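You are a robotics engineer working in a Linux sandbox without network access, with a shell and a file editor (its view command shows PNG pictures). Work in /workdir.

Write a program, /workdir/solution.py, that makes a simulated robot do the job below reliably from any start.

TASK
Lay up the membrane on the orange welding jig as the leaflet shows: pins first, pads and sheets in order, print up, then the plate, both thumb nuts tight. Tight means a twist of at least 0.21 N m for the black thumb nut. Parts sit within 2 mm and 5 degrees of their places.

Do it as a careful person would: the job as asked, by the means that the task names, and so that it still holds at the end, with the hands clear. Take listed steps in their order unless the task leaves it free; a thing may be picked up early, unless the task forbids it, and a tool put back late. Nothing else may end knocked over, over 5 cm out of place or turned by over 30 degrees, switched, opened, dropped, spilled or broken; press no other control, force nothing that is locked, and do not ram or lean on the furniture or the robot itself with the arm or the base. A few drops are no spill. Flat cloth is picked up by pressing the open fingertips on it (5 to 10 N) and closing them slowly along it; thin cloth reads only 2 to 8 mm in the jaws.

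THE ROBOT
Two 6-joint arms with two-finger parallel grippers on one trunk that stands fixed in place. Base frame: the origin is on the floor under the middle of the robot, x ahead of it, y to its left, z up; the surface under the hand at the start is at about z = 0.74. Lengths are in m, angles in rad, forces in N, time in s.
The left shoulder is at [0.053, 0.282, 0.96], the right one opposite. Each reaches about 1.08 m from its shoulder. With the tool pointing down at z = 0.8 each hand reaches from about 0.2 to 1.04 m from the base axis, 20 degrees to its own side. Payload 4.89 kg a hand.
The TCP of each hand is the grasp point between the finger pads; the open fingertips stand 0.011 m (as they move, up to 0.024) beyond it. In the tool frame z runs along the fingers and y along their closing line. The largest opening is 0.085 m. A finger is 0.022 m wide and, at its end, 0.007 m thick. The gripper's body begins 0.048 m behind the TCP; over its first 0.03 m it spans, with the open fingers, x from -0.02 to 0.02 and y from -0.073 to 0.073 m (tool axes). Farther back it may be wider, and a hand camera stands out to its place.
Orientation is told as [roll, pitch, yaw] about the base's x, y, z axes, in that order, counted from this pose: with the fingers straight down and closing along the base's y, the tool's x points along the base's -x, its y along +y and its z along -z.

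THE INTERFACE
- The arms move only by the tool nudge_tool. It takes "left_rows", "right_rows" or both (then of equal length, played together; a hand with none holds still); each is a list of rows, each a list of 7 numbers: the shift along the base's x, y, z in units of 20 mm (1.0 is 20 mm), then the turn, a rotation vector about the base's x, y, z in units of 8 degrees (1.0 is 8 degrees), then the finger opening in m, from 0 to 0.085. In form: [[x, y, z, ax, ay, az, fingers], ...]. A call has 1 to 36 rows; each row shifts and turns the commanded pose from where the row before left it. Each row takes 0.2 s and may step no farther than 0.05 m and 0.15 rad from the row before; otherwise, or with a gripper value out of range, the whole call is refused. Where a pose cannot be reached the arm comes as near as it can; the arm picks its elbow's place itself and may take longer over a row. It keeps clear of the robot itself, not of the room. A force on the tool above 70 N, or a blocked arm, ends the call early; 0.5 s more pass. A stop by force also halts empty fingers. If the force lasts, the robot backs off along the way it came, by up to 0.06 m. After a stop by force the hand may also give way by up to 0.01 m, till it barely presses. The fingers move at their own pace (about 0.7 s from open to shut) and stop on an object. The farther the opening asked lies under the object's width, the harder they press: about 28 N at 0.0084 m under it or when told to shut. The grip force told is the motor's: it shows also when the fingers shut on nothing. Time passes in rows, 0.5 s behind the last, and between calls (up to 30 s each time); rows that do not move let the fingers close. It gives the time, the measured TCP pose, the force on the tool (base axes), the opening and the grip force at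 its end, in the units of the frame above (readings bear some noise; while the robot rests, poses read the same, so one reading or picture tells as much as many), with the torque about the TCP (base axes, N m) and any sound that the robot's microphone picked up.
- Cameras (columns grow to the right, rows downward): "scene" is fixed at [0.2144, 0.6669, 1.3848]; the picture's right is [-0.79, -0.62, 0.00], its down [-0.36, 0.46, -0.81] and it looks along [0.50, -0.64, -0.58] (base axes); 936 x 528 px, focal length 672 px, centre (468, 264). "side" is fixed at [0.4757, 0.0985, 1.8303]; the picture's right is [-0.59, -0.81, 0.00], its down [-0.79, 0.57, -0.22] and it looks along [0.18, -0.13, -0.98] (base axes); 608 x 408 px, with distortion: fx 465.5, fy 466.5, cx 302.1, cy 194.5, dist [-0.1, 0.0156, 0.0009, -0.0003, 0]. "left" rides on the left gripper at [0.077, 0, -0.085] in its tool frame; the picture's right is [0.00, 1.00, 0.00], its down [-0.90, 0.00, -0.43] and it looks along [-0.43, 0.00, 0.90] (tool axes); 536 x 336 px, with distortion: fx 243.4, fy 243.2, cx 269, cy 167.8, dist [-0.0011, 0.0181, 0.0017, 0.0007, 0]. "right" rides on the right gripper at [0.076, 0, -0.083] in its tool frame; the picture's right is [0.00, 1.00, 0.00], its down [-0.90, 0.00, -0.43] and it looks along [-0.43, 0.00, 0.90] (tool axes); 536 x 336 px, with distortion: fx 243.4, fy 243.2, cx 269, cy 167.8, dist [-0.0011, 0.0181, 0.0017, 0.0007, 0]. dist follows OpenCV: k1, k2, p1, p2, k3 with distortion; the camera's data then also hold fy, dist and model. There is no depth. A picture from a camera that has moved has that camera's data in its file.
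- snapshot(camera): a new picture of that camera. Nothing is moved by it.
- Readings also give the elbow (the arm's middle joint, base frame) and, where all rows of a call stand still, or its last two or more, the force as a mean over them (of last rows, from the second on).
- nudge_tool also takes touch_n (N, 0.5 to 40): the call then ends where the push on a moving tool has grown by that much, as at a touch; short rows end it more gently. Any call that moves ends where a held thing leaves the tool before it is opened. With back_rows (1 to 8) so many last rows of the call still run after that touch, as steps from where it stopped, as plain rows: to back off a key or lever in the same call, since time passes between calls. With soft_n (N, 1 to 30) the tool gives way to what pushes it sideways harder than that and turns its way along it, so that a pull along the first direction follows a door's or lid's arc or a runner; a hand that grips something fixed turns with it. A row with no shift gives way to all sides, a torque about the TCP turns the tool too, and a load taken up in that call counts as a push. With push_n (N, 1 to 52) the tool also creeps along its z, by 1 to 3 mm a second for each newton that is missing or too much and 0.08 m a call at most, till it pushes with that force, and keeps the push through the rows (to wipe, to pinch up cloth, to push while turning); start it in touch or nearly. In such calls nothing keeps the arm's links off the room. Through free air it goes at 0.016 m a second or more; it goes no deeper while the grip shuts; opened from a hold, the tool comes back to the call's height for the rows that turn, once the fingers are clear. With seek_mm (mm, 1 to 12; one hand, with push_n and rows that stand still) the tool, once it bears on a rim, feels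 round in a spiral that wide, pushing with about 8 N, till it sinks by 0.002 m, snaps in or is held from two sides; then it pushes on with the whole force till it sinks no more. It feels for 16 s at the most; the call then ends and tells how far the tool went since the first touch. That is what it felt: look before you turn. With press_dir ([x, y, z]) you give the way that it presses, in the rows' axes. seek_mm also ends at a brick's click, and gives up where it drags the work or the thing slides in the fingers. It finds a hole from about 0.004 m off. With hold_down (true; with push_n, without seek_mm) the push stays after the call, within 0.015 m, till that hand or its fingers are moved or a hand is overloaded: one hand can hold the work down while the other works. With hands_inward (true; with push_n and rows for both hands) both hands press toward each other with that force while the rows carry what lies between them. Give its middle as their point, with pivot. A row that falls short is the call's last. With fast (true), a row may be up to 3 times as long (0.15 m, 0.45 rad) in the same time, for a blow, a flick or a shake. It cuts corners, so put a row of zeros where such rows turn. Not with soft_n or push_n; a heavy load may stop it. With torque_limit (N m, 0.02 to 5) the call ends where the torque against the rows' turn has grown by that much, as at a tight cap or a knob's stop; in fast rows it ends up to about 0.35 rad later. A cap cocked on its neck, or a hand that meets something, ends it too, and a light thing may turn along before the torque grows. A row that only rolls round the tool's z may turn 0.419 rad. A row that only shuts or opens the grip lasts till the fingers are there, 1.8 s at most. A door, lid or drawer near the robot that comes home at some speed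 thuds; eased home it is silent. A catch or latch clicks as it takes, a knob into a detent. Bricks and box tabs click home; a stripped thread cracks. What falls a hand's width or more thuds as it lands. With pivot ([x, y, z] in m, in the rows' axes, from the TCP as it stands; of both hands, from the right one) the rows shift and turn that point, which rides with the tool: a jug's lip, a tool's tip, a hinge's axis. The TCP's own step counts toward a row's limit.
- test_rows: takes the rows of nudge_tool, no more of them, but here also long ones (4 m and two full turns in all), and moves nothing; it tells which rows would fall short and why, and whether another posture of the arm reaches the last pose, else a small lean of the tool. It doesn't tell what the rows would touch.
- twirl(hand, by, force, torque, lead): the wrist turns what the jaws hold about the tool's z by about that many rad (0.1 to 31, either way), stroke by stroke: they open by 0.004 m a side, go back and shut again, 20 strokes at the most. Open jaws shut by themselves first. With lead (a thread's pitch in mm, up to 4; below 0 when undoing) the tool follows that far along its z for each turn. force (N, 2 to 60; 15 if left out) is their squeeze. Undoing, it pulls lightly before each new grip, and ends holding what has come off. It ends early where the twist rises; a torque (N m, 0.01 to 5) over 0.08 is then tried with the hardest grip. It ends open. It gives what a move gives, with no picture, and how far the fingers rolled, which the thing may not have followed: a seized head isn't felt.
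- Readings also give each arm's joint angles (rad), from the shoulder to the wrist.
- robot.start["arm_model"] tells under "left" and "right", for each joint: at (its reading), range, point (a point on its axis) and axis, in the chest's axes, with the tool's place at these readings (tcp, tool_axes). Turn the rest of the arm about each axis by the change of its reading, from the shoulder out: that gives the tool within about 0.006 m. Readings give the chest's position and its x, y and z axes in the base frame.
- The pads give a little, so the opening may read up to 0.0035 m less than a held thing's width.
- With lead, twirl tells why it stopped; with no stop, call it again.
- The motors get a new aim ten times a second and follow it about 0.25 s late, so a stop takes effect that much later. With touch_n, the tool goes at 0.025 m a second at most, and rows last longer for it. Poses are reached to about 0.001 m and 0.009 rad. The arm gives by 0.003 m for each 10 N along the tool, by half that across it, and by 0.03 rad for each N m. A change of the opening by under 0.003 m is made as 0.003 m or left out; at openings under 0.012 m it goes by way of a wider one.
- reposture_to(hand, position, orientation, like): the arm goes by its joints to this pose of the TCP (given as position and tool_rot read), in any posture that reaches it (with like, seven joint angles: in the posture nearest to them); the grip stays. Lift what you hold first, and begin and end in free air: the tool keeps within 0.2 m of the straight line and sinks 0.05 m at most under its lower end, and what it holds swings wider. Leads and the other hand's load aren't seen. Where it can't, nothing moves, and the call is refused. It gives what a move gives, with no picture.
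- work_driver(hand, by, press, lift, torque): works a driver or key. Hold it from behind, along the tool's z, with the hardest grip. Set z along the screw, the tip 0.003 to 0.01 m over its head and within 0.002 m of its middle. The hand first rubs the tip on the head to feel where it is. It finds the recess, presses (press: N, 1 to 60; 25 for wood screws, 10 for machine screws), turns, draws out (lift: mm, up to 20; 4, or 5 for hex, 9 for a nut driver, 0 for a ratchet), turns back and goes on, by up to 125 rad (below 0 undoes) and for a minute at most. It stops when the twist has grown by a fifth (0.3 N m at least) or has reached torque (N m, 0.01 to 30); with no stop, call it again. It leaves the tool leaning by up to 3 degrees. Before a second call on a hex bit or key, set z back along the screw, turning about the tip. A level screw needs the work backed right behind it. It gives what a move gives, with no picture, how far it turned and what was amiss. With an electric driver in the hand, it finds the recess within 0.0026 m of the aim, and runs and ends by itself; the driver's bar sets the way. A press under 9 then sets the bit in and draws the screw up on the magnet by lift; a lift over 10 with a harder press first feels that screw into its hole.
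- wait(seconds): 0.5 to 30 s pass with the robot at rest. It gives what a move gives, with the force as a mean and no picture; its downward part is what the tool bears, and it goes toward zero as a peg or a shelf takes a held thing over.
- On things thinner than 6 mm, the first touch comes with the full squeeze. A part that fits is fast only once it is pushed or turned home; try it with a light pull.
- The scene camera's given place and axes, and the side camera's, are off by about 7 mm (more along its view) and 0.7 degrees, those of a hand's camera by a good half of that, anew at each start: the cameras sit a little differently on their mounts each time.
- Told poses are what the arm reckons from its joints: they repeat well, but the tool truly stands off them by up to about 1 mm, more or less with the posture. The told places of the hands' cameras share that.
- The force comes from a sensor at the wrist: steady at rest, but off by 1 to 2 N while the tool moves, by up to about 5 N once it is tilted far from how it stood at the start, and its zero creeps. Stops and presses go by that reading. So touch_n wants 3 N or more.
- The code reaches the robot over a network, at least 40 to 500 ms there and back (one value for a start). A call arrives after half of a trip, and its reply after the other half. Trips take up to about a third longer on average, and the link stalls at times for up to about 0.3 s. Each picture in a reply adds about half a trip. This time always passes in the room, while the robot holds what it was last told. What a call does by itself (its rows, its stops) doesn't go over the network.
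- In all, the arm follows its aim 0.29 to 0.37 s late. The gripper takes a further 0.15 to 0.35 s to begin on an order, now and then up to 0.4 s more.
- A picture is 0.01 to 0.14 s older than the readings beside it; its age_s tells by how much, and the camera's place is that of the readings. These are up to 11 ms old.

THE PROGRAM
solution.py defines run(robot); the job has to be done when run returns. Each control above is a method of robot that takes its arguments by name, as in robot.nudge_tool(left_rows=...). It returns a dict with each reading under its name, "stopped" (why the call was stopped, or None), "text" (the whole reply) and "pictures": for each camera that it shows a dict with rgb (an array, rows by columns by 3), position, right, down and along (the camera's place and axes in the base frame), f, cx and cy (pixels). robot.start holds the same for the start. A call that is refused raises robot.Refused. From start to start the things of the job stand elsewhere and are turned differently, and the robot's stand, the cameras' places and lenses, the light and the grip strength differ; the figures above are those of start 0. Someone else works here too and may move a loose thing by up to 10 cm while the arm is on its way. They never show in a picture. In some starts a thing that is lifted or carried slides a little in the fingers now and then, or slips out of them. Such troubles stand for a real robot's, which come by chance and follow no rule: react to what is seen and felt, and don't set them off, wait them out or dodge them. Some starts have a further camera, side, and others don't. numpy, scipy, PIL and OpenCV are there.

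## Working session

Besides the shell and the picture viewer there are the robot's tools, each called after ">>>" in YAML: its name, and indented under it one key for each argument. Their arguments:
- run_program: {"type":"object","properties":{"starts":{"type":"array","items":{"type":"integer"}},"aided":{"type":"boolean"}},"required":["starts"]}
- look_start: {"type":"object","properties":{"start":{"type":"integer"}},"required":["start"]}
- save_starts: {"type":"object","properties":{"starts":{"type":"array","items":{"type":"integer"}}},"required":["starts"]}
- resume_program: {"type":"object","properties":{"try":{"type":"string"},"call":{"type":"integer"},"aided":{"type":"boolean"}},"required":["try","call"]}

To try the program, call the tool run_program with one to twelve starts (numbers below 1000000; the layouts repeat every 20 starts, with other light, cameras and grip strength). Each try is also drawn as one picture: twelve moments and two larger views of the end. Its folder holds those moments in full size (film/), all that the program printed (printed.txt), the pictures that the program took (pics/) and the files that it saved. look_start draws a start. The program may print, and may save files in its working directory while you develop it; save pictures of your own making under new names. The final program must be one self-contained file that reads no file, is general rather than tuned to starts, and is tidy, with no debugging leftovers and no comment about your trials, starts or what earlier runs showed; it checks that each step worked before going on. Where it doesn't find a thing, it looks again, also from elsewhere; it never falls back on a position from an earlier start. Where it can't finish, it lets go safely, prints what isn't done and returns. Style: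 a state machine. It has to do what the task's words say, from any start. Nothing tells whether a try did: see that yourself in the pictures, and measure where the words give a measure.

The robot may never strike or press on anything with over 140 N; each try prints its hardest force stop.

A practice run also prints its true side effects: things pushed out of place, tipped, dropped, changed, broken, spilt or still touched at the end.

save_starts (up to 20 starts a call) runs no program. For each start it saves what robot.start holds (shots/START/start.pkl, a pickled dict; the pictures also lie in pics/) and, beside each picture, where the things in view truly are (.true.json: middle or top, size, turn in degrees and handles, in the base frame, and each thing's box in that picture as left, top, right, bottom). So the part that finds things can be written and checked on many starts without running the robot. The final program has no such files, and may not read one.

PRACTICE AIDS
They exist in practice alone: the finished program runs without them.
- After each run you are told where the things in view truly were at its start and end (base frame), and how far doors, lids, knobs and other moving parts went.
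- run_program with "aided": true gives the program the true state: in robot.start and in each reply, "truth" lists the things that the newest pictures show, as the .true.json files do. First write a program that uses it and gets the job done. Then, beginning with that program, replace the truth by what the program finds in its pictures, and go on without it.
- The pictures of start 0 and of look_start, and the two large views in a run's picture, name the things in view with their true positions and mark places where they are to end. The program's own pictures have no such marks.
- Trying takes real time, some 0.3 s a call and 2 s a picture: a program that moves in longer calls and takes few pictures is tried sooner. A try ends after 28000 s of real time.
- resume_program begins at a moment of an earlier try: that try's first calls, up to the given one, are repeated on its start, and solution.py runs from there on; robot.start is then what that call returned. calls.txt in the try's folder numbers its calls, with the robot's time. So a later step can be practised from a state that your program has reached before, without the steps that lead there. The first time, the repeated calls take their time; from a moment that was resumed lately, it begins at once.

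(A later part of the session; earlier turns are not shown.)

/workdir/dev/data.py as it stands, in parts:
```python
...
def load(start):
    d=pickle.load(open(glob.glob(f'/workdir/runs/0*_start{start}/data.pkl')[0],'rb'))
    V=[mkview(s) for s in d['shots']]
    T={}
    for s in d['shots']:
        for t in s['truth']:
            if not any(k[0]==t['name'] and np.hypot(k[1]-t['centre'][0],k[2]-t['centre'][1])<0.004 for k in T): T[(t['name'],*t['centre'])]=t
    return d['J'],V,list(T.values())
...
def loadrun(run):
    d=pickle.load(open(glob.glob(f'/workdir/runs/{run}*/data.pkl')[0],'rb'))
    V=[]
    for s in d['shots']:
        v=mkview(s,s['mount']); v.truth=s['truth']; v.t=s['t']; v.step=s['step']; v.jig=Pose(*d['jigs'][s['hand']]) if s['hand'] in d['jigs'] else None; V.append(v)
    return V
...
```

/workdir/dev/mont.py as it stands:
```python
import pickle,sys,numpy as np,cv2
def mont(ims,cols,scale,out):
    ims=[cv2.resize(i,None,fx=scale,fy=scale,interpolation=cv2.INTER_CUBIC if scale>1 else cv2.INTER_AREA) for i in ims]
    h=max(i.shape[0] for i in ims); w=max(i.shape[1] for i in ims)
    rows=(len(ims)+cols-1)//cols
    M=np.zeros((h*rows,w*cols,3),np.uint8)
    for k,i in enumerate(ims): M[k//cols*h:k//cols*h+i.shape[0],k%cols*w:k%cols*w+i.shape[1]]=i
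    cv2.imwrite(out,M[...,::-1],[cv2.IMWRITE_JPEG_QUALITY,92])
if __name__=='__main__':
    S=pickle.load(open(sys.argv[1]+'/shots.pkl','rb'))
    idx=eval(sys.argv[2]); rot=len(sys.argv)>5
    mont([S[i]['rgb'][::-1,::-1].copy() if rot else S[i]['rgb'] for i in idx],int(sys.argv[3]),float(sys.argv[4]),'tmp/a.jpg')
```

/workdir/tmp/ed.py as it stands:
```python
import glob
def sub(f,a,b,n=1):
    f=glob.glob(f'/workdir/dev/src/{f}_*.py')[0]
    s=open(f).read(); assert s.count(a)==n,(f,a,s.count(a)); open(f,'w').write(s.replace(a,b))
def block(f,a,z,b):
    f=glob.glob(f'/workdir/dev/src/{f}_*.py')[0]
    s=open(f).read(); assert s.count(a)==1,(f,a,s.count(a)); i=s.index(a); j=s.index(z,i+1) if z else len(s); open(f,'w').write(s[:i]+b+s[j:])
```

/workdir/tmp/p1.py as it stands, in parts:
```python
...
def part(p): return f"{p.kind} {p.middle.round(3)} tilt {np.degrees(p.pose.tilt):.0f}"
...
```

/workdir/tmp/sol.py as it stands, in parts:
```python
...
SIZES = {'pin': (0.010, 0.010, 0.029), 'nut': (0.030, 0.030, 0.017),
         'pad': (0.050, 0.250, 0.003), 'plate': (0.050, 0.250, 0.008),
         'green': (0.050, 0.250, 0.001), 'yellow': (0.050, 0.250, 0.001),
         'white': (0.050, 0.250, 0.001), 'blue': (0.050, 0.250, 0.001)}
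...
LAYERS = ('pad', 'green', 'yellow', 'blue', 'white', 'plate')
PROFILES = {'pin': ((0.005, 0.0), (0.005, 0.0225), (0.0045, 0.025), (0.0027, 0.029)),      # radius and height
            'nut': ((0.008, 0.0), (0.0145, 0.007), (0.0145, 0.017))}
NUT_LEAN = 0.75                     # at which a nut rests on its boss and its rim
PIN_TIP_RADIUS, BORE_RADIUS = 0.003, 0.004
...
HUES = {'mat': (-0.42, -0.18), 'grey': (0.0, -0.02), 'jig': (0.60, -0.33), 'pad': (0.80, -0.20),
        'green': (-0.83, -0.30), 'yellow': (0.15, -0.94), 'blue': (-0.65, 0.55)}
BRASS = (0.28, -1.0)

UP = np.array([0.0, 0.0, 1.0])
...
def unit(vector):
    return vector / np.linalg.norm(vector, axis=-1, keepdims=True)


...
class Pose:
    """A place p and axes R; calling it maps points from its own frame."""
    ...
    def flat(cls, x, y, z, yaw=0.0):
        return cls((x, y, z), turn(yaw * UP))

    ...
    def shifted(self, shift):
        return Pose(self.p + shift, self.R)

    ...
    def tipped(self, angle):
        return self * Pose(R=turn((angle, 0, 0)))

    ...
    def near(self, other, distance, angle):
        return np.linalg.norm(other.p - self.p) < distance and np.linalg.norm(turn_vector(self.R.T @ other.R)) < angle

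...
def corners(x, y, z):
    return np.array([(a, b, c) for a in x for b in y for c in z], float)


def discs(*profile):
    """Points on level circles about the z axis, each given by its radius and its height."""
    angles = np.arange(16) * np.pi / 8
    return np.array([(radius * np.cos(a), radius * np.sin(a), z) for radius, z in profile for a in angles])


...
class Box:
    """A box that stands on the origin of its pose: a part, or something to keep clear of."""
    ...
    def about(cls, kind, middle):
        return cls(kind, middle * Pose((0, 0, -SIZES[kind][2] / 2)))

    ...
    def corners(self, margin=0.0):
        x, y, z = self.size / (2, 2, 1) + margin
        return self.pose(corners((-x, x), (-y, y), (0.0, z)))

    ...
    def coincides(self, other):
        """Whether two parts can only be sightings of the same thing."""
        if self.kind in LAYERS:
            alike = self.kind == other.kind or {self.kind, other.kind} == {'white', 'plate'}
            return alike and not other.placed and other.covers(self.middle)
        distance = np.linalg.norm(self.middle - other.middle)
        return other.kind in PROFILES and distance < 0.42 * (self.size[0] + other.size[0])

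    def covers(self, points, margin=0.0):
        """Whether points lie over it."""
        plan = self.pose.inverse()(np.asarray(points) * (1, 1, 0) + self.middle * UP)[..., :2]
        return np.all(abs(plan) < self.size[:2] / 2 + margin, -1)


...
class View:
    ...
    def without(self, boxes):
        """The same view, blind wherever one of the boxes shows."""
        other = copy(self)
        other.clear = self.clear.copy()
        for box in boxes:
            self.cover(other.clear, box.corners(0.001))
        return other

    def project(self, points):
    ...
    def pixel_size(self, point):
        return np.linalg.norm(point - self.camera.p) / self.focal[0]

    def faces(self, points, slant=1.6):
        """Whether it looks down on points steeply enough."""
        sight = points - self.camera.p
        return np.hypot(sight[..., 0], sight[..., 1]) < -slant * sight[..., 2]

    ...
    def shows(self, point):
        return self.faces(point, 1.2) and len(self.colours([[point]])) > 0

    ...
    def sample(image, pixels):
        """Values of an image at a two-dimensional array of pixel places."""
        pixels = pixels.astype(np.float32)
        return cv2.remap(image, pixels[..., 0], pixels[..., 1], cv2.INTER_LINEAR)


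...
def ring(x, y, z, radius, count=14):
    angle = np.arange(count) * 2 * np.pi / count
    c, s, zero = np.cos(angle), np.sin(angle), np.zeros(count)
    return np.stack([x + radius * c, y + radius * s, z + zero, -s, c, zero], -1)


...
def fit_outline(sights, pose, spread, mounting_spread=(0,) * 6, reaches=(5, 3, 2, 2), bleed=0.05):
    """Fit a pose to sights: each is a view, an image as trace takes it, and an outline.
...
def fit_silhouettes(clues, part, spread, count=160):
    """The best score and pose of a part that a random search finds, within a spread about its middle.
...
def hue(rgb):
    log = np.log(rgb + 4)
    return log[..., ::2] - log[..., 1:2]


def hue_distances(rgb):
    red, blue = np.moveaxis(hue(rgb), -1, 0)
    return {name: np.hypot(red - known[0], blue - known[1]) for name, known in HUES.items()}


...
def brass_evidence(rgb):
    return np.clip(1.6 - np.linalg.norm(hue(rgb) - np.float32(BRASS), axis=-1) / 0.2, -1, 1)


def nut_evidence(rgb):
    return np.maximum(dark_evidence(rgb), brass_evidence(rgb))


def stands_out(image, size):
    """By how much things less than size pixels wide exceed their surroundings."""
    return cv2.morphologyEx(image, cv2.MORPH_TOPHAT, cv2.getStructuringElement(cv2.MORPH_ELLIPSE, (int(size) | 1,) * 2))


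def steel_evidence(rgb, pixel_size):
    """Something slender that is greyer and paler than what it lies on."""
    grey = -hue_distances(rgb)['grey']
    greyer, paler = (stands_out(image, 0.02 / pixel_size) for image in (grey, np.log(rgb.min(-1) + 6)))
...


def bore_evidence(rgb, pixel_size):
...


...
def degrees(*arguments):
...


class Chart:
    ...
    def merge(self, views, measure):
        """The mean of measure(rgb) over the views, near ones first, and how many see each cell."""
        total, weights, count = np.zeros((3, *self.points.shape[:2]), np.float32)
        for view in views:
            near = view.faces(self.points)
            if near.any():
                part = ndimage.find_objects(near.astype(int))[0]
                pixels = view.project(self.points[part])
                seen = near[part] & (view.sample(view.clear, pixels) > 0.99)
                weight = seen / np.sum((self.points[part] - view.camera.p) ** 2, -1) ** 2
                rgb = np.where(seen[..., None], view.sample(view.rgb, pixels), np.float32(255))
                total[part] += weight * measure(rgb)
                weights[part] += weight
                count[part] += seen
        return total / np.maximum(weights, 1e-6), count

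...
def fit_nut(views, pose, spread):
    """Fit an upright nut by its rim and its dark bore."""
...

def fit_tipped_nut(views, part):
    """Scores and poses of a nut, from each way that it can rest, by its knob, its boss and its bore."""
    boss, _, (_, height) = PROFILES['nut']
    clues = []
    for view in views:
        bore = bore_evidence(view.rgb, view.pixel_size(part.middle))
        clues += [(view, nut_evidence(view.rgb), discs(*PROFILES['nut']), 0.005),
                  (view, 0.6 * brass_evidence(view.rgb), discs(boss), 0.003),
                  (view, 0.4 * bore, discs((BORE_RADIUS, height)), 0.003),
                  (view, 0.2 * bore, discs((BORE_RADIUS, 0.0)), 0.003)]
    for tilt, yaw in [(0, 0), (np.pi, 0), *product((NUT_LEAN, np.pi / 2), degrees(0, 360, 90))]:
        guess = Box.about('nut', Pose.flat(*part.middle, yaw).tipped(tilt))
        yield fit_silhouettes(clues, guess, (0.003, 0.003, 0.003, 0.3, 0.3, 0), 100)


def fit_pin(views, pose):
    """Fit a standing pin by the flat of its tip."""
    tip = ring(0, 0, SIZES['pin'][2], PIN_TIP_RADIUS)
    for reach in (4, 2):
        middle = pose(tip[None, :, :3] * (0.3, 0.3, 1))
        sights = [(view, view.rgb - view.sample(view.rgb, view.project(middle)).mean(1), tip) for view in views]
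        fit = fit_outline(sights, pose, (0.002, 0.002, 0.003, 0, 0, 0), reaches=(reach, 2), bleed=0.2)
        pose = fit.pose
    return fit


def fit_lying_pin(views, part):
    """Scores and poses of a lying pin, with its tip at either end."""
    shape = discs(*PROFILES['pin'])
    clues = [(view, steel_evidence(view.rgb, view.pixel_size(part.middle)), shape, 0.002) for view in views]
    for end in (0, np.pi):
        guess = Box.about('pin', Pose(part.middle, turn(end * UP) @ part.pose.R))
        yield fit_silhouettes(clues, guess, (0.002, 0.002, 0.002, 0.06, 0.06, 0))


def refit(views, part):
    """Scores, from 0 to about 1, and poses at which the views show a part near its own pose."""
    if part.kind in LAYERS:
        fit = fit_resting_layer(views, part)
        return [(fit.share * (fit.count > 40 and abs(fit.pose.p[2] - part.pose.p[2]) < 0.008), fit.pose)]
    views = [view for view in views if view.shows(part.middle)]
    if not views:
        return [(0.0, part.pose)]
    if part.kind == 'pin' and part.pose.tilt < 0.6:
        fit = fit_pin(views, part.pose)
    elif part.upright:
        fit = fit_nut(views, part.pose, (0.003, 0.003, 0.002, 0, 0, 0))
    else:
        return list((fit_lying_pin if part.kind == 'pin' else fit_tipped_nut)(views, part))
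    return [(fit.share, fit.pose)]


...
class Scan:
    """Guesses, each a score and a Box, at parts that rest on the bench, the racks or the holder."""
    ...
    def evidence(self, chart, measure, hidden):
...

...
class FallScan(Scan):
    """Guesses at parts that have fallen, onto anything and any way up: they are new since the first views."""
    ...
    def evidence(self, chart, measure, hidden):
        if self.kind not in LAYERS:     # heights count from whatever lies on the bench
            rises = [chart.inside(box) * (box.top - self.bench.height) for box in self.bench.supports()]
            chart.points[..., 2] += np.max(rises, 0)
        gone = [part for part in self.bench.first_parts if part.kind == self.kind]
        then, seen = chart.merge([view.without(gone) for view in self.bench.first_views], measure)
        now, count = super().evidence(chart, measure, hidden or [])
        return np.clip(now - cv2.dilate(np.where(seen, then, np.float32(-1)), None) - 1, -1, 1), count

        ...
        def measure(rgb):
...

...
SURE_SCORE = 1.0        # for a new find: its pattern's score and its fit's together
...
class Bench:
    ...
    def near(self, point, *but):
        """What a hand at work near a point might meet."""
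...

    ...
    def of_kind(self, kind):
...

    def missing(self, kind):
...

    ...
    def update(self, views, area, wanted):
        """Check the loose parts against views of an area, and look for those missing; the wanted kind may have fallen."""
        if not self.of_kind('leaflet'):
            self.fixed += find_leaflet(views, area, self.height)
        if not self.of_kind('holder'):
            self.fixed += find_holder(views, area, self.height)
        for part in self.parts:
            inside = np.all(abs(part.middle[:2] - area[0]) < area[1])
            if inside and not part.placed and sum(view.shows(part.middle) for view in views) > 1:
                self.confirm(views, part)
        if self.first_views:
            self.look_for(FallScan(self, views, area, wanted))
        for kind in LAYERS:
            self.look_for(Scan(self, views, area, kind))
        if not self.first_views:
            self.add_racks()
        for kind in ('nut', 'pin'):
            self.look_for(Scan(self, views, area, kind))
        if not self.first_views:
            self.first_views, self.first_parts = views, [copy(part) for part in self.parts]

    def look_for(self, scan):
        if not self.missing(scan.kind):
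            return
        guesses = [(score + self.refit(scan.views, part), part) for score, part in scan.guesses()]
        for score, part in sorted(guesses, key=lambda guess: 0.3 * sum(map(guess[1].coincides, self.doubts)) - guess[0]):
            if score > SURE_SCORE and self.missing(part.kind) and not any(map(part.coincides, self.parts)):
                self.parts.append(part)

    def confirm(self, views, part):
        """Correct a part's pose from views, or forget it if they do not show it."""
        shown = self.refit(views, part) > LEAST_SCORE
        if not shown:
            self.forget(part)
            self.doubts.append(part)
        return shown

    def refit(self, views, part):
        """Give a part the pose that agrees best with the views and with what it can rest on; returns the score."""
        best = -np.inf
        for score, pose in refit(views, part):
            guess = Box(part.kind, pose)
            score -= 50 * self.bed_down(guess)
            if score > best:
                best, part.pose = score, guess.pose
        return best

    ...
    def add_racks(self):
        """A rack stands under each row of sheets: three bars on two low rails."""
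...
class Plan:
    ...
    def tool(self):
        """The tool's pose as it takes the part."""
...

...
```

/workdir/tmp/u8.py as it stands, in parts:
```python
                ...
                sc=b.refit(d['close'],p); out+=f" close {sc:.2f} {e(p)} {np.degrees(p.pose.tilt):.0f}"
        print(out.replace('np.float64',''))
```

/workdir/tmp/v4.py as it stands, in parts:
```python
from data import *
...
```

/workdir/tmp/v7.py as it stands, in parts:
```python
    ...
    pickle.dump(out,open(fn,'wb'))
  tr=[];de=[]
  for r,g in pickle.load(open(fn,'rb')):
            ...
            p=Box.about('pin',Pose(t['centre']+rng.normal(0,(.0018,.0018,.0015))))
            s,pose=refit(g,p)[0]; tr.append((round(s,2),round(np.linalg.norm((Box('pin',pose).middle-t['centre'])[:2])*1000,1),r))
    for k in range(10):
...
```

```bash
cd /workdir && cat > tmp/e1.py <<'E'
from ed import *
block('d','def fit_pin(','def fit_lying_pin','''def fit_pin(views, pose):
    """The score and pose of a standing pin, by the pale flat of its tip."""
    tip = ring(0, 0, SIZES['pin'][2], PIN_TIP_RADIUS)

    def colours(pose, scale):
        return [view.sample(view.rgb, view.project(pose(tip[None, :, :3] * (scale, scale, 1))))[0] for view in views]

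    for reach in (4, 2):
        sights = [(view, view.rgb - own.mean(0), tip) for view, own in zip(views, colours(pose, 0.3))]
        fit = fit_outline(sights, pose, (0.002, 0.002, 0.003, 0, 0, 0), reaches=(reach, 2), bleed=0.2)
        pose = fit.pose
    paler = np.median(np.log((np.min(colours(pose, 0.6), -1) + 6) / (np.min(colours(pose, 1.5), -1) + 6)))
    global PALER; PALER=paler
    return fit.share * np.clip(paler / 0.15, 0, 1), pose


''')
sub('d','''        fit = fit_pin(views, part.pose)
    elif part.upright:
        fit = fit_nut(views, part.pose, (0.003, 0.003, 0.002, 0, 0, 0))
    else:
        return list((fit_lying_pin if part.kind == 'pin' else fit_tipped_nut)(views, part))
    return [(fit.share, fit.pose)]
''','''        return [fit_pin(views, part.pose.shifted(shift)) for shift in corners(*[(0, -0.003, 0.003)] * 2, (0,))]
    if part.upright and not shows_brass(views, part):
        fit = fit_nut(views, part.pose, (0.003, 0.003, 0.002, 0, 0, 0))
        return [(fit.share, fit.pose)]
    return list((fit_lying_pin if part.kind == 'pin' else fit_tipped_nut)(views, part))
''')
sub('d','''def fit_tipped_nut(''','''def shows_brass(views, part):
    """Whether a nut that seems upright has its boss on top instead."""
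    top = part.pose([discs((0.006, part.size[2]))])
    return np.mean(brass_evidence(np.vstack([view.sample(view.rgb, view.project(top)) for view in views])) > 0) > 0.3


def fit_tipped_nut(''')
sub('d','''    return np.clip(1.6 - np.linalg.norm(hue(rgb) - np.float32(BRASS), axis=-1) / 0.2, -1, 1)
''','''    """Any yellow: brass is pale where it mirrors a lamp."""
    red, blue = np.moveaxis(hue(rgb), -1, 0)
    return np.clip(np.minimum(-0.42 - blue, 0.33 - abs(red - 0.15)) / 0.12, -1, 1)
''')
sub('a','BRASS = (0.28, -1.0)\n','')
E
tmp/py tmp/e1.py; sed -i 's/s,pose=refit(g,p)\[0\]/s,pose=max(refit(g,p),key=lambda x:x[0]); fit_pin(g,pose); PT.append(sol.PALER)/; s/round(refit(g,Box.about(.pin.,Pose(c)))\[0\]\[0\],2)/round(max(x[0] for x in refit(g,Box.about("pin",Pose(c)))),2)/; s/^  tr=\[\];de=\[\]/  tr=[];de=[];PT=[]/' tmp/v7.py; echo "  print(np.percentile(PT,[0,2,5,10,25,50]))" >> tmp/v7.py; tmp/py tmp/v7.py | sed 's/np.float64//g; s/array//g'; tmp/py tmp/v4.py | tail -2
```

```text
192 [0.02   0.3582 0.79   0.83   0.95   1.    ] [1.   1.79 2.1  8.  ] [((0.02), (8.0), '018_start106'), ((0.32), (1.7), '019_start110'), ((0.33), (2.0), '019_start110'), ((0.35), (2.1), '019_start110'), ((0.36), (2.1), '019_start110'), ((0.74), (1.1), '019_start108'), ((0.76), (1.1), '019_start108'), ((0.76), (1.1), '019_start108')]
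663 [0.02   0.09   0.14   0.4538 0.71  ] [((0.71), '018_start103', ([0.11 , 0.1  , 0.043])), ((0.57), '018_start103', ([ 0.076, -0.221,  0.015])), ((0.57), '018_start103', ([ 0.079, -0.24 ,  0.043])), ((0.57), '019_start129', ([ 0.106, -0.049,  0.015])), ((0.55), '019_start126', ([-0.045, -0.028,  0.015])), ((0.5), '018_start103', ([0.188, 0.011, 0.043]))]
[-0.0334  0.0703  0.347   0.4044  0.4969  0.6062]
1.08 4.0 [ 0.8716 -0.1267  0.7476] | 1.08 151.0 [ 0.8712 -0.1297  0.749 ] | 1.08 4.0 [ 0.8716 -0.1267  0.7474] | 1.12 26.0 [ 0.8715 -0.1282  0.7531] | 1.13 26.0 [ 0.8716 -0.128   0.7534] | 1.08 4.0 [ 0.8715 -0.1266  0.7475] | 1.26 150.0 [ 0.8714 -0.1262  0.7566] | 0.95 177.0 [ 0.8714 -0.1246  0.7527] | 0.95 83.0 [ 0.8715 -0.1269  0.7517] | 0.97 149.0 [ 0.8717 -0.1252  0.7559] | 
1.29 11.0 [ 0.6381 -0.015   0.7445] | 1.43 163.0 [ 0.6384 -0.0137  0.7546] | 1.3 11.0 [ 0.6383 -0.015   0.7439] | 1.3 13.0 [ 0.6382 -0.0152  0.7439] | 1.28 12.0 [ 0.6383 -0.0151  0.744 ] | 1.3 15.0 [ 0.6396 -0.0144  0.75  ] | 1.18 126.0 [ 0.6362 -0.0114  0.7518] | 1.19 126.0 [ 0.6359 -0.0134  0.7497] | 1.18 79.0 [ 0.6378 -0.0136  0.7518] | 1.21 78.0 [ 0.6375 -0.0138  0.7522] | 
```

```bash
cd /workdir && cat > tmp/v8.py <<'E'
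from data import *
from v7 import groups
V=loadrun('019_start104')
def crop(v,p,pts,k=7,r=24):
    u=v.project(p); im=cv2.getRectSubPix(np.clip(v.rgb*1.3,0,255).astype(np.uint8),(2*r+1,2*r+1),(float(u[0]),float(u[1]))); im=cv2.resize(im,None,fx=k,fy=k,interpolation=cv2.INTER_CUBIC)
    for q in v.project(pts): cv2.circle(im,tuple(np.round(((q-u+r+0.5)*k-0.5)*16).astype(int)),16,(255,0,255),-1,cv2.LINE_AA,4)
    return im
P=Box.about('nut',Pose((0.6384,-0.0139,0.7485)).tipped(np.pi)).pose
pts=P(discs((0.009,0),(0.009,0.006),(0.0145,0.006),(0.0145,0.017)))
a=[crop(V[i],P.p,pts) for i in (158,159,160)]
P=Box.about('nut',Pose((0.872,-0.127,0.7485)).tipped(np.pi)).pose
pts=P(discs((0.009,0),(0.009,0.006),(0.0145,0.006),(0.0145,0.017)))
a+=[crop(V[156],P.p,pts)]
b=[]
for r,g in pickle.load(open('/workdir/tmp/pin_groups.pkl','rb')):
    if r=='019_start110' and abs(g[-1].tool.p[0]-.64)<.02 and g[-1].tool.tilt>3:
        for v in g:
            v.rgb=v.rgb.astype(np.float32); c=np.array((0.643,0.197,0.769)); b.append(crop(v,c,c[None]))
cv2.imwrite('tmp/a.png',np.vstack([np.hstack(a),np.hstack(b[:4])])[...,::-1])
E
tmp/py tmp/v8.py
```

```text
(no output)
```

View /workdir/tmp/a.png

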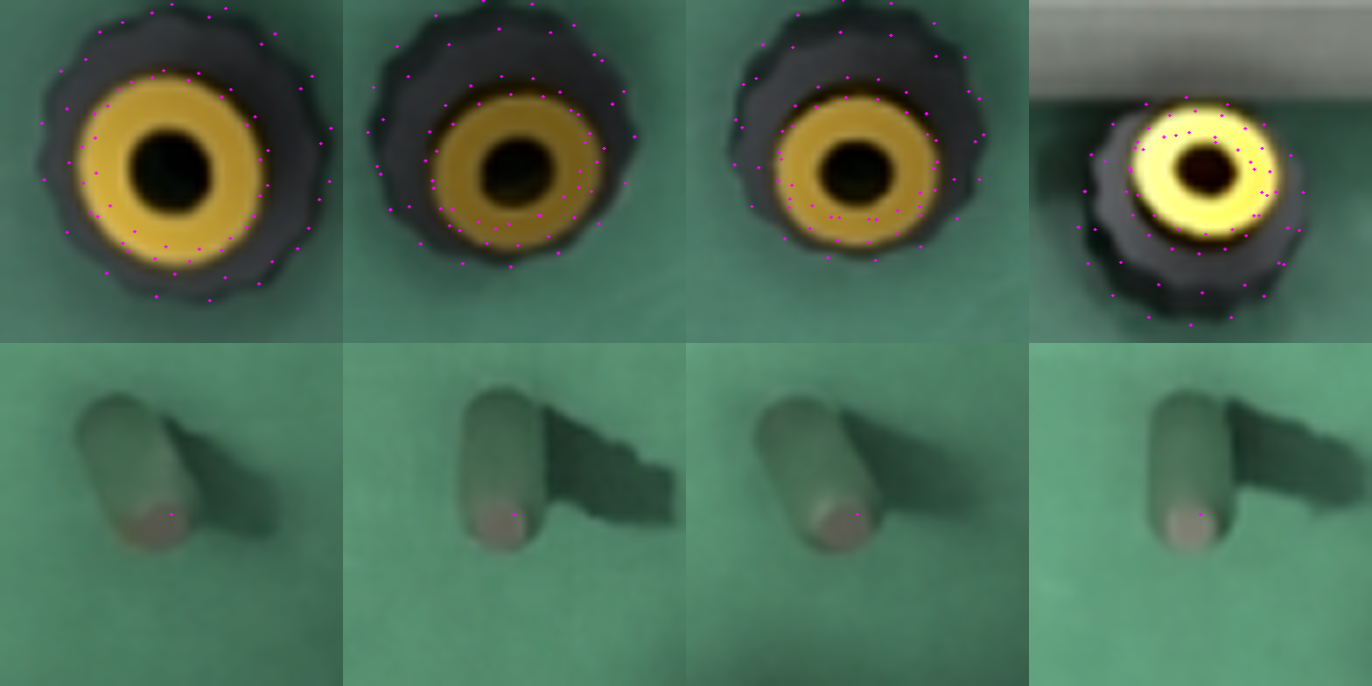

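```bash
cd /workdir && cat > tmp/e2.py <<'E'
from ed import *
sub('a',"((0.008, 0.0), (0.0145, 0.007), (0.0145, 0.017))","((0.009, 0.0), (0.0145, 0.005), (0.0145, 0.017))")
block('d','def fit_pin(','def fit_lying_pin','''def fit_pin(views, pose):
    """The score and pose of a standing pin, by the flat of its tip: that is greyer or paler than all around it."""
    tip = ring(0, 0, SIZES['pin'][2], PIN_TIP_RADIUS)

    def colours(scale):
        points = pose(tip[None, :, :3] * (scale, scale, 1))
        return np.vstack([view.sample(view.rgb, view.project(points)) for view in views])

    for reach in (4, 2):
        sights = [(view, view.rgb - own.mean(0), tip) for view, own in zip(views, colours(0.3))]
        fit = fit_outline(sights, pose, (0.002, 0.002, 0.003, 0, 0, 0), reaches=(reach, 2), bleed=0.2)
        pose = fit.pose
    own, around = (np.log(rgb.min(-1) + 6) - hue_distances(rgb)['grey'] for rgb in (colours(0.6), colours(1.5)))
    return fit.share * np.clip(np.median(own - around) / 0.25, 0, 1), pose


''')
block('d','def shows_brass(','def fit_pin(','''def wrong_way_up(views, pose):
    """From 0 to 1: how much the face that a nut turns to the views is brass instead of black, or the reverse."""
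    wrong = []
    for view in views:
        facing = unit(view.camera.p - pose.p) @ pose.R[:, 2]
        face = view.project(pose([discs((0.0065, SIZES['nut'][2] * (facing > 0)))]))
        wrong.append(abs(facing) * np.mean(facing * brass_evidence(view.sample(view.rgb, face)) > 0))
    return np.mean(wrong)


def fit_tipped_nut(views, part):
    """Scores and poses of a nut, from each way that it can rest, by its knob, its boss and its bore."""
    boss, _, (_, height) = PROFILES['nut']
    clues = []
    for view in views:
        bore = bore_evidence(view.rgb, view.pixel_size(part.middle))
        clues += [(view, nut_evidence(view.rgb), discs(*PROFILES['nut']), 0.005),
                  (view, 0.6 * brass_evidence(view.rgb), discs(boss), 0.003),
                  (view, 0.4 * bore, discs((BORE_RADIUS, height)), 0.003),
                  (view, 0.2 * bore, discs((BORE_RADIUS, 0.0)), 0.003)]
    rests = [(0, 0, 0.03), (np.pi, 0, 0.03), *product((NUT_LEAN, np.pi / 2), degrees(0, 360, 90), (0.3,))]
    for tilt, yaw, wobble in rests:
        guess = Box.about('nut', Pose.flat(*part.middle, yaw).tipped(tilt))
        score, pose = fit_silhouettes(clues, guess, (0.003, 0.003, 0.003, wobble, wobble, 0), 100)
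        yield score - wrong_way_up(views, pose), pose


''')
sub('d',"not shows_brass(views, part):","wrong_way_up(views, part.pose) < 0.3:")
# painting blind spots like the mat
sub('d','''def stands_out(''','''def blanked(rgb, seen):
    """The picture, with the mat's hue wherever it is blind."""
    mat = np.exp(np.float32([HUES['mat'][0], 0, HUES['mat'][1]])) * np.median(rgb[seen, 1])
    return np.where(seen[..., None], rgb, mat)


def stands_out(''')
sub('d','''            near = view.faces(self.points)
            if near.any():
                part = ndimage.find_objects(near.astype(int))[0]
                pixels = view.project(self.points[part])
                seen = near[part] & (view.sample(view.clear, pixels) > 0.99)
                weight = seen / np.sum((self.points[part] - view.camera.p) ** 2, -1) ** 2
                rgb = np.where(seen[..., None], view.sample(view.rgb, pixels), np.float32(255))
                total[part] += weight * measure(rgb)
                weights[part] += weight
                count[part] += seen
''','''            near = view.faces(self.points)
            for part in ndimage.find_objects(near.astype(int)):
                pixels = view.project(self.points[part])
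                seen = near[part] & (view.sample(view.clear, pixels) > 0.99)
                if seen.any():
                    weight = seen / np.sum((self.points[part] - view.camera.p) ** 2, -1) ** 2
                    total[part] += weight * measure(blanked(view.sample(view.rgb, pixels), seen))
                    weights[part] += weight
                    count[part] += seen
''')
sub('d','''    clues = [(view, steel_evidence(view.rgb, view.pixel_size(part.middle)), shape, 0.002) for view in views]
''','''    clues = [(view, steel_evidence(blanked(view.rgb, view.clear > 0), view.pixel_size(part.middle)), shape, 0.002)
             for view in views]
''')
sub('d',"super().evidence(chart, measure, hidden or [])","super().evidence(chart, measure, hidden or self.bench.of_kind('rack') * (self.kind == 'pin'))")
sub('a','''        distance = np.linalg.norm(self.middle - other.middle)
''','''        distance = np.linalg.norm((self.middle - other.middle) * (1, 1, self.kind != other.kind))
''')
sub('e','''        if self.first_views:
            self.look_for(FallScan(self, views, area, wanted))
        for kind in LAYERS:
            self.look_for(Scan(self, views, area, kind))
        if not self.first_views:
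            self.add_racks()
        for kind in ('nut', 'pin'):
            self.look_for(Scan(self, views, area, kind))
''','''        for kind in (*LAYERS, 'nut', 'pin'):
            if kind == 'nut' and not self.first_views:
                self.add_racks()
            if self.missing(kind):
                scans = (Scan, FallScan) if self.first_views and kind == wanted else (Scan,)
                self.choose_among(views, [guess for scan in scans for guess in scan(self, views, area, kind).guesses()])
''')
block('e','    def look_for(','    def confirm(','''    def choose_among(self, views, guesses):
        """Take up the best of some guesses, each a score and a Box, for parts that are missing."""
        guesses = [(score + self.refit(views, part), part) for score, part in guesses]
        guesses.sort(key=lambda guess: 0.3 * sum(map(guess[1].coincides, self.doubts)) - guess[0])
        for score, part in guesses:
            if score > SURE_SCORE and self.missing(part.kind) and not any(map(part.coincides, self.parts)):
                self.parts.append(part)

''')
sub('e','''        best = -np.inf
        for score, pose in refit(views, part):
''','''        if part.kind == 'pin' and part.pose.tilt > 0.6:     # it is hard to tell from grey things beside it
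            beside = [box for box in self.near(part.middle, part, 'jig', 'wall')
                      if box.kind == 'rack' or not (box.covers(part.middle) or part.coincides(box))]
            views = [view.without(beside) for view in views if view.shows(part.middle)]
        best = -np.inf
        for score, pose in refit(views, part):
''')
E
tmp/py tmp/e2.py; sed -i 's/ fit_pin(g,pose); PT.append(sol.PALER)//; /percentile(PT/d' tmp/v7.py; tmp/py tmp/v7.py | sed 's/np.float64//g; s/array//g'; tmp/py tmp/v4.py | tail -2; cat tmp/drops.py | head -3; ls dev tmp/*.py | tr '\n' ' '
```

```text
0.25 5.0 [ 0.8716 -0.1275  0.7463] | 1.03 179.0 [ 0.8719 -0.1248  0.751 ] | 0.27 29.0 [ 0.8716 -0.1272  0.7558] | 0.29 29.0 [ 0.8716 -0.1271  0.7559] | 0.28 30.0 [ 0.8716 -0.1276  0.7548] | 0.29 7.0 [ 0.8715 -0.1269  0.7472] | 0.57 117.0 [ 0.871  -0.1245  0.752 ] | 1.02 178.0 [ 0.8717 -0.1258  0.7498] | 0.69 75.0 [ 0.8715 -0.1266  0.7507] | 0.5 118.0 [ 0.8727 -0.1273  0.7472] | 
0.29 4.0 [ 0.6385 -0.015   0.7437] | 1.47 171.0 [ 0.6389 -0.014   0.7511] | 0.33 10.0 [ 0.6385 -0.0143  0.7437] | 0.37 13.0 [ 0.6385 -0.0155  0.7432] | 0.38 18.0 [ 0.6395 -0.0145  0.7516] | 0.37 19.0 [ 0.6395 -0.0144  0.7516] | 0.68 122.0 [ 0.6368 -0.0124  0.7491] | 0.68 122.0 [ 0.636  -0.0134  0.7498] | 1.05 78.0 [ 0.6378 -0.0134  0.7512] | 1.07 77.0 [ 0.6378 -0.0137  0.7508] | 
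import re,glob,sys,numpy as np
for f in sorted(glob.glob(f'runs/{sys.argv[1]}*/log.txt')):
    L=open(f,errors='ignore').read().split('\n'); J=None
tmp/drops.py tmp/e1.py tmp/e2.py tmp/ed.py tmp/gen.py tmp/layouts.py tmp/new.py tmp/p1.py tmp/p2.py tmp/sol.py tmp/t0.py tmp/u1.py tmp/u2.py tmp/u3.py tmp/u4.py tmp/u5.py tmp/u6.py tmp/u7.py tmp/u8.py tmp/u9.py tmp/v1.py tmp/v10.py tmp/v11.py tmp/v12.py tmp/v13.py tmp/v14.py tmp/v15.py tmp/v16.py tmp/v17.py tmp/v18.py tmp/v19.py tmp/v2.py tmp/v3.py tmp/v4.py tmp/v5.py tmp/v6.py tmp/v7.py tmp/v8.py tmp/v9.py tmp/w1.py tmp/w2.py  dev: build.sh collect1.py data.py debug.py e1.py e2.py e3.py e4.py e5.py e6.py inj1.py lib0.py m1.py m2.py mont.py skip.txt src src_v1 src_v2 vis0.py x1.py x2.py x3.py x4.py   File "/workdir/tmp/v7.py", line 32
    s,pose=max(refit(g,p),key=lambda x:x[0]);; tr.append((round(s,2),round(np.linalg.norm((Box('pin',pose).middle-t['centre'])[:2])*1000,1),r))
                                             ^
SyntaxError: invalid syntax
```

```bash
cd /workdir && ls && wc -l dev/src/*.py
```

```text
__pycache__
dev
pics
runs
shots
solution.py
start0
tmp
truth_all.txt
  241 dev/src/a_head.py
   78 dev/src/b_view.py
  134 dev/src/c_fit.py
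  448 dev/src/d_find.py
  155 dev/src/e_bench.py
  145 dev/src/f_arm.py
  192 dev/src/g_plan.py
  437 dev/src/h_job.py
 1830 total
```

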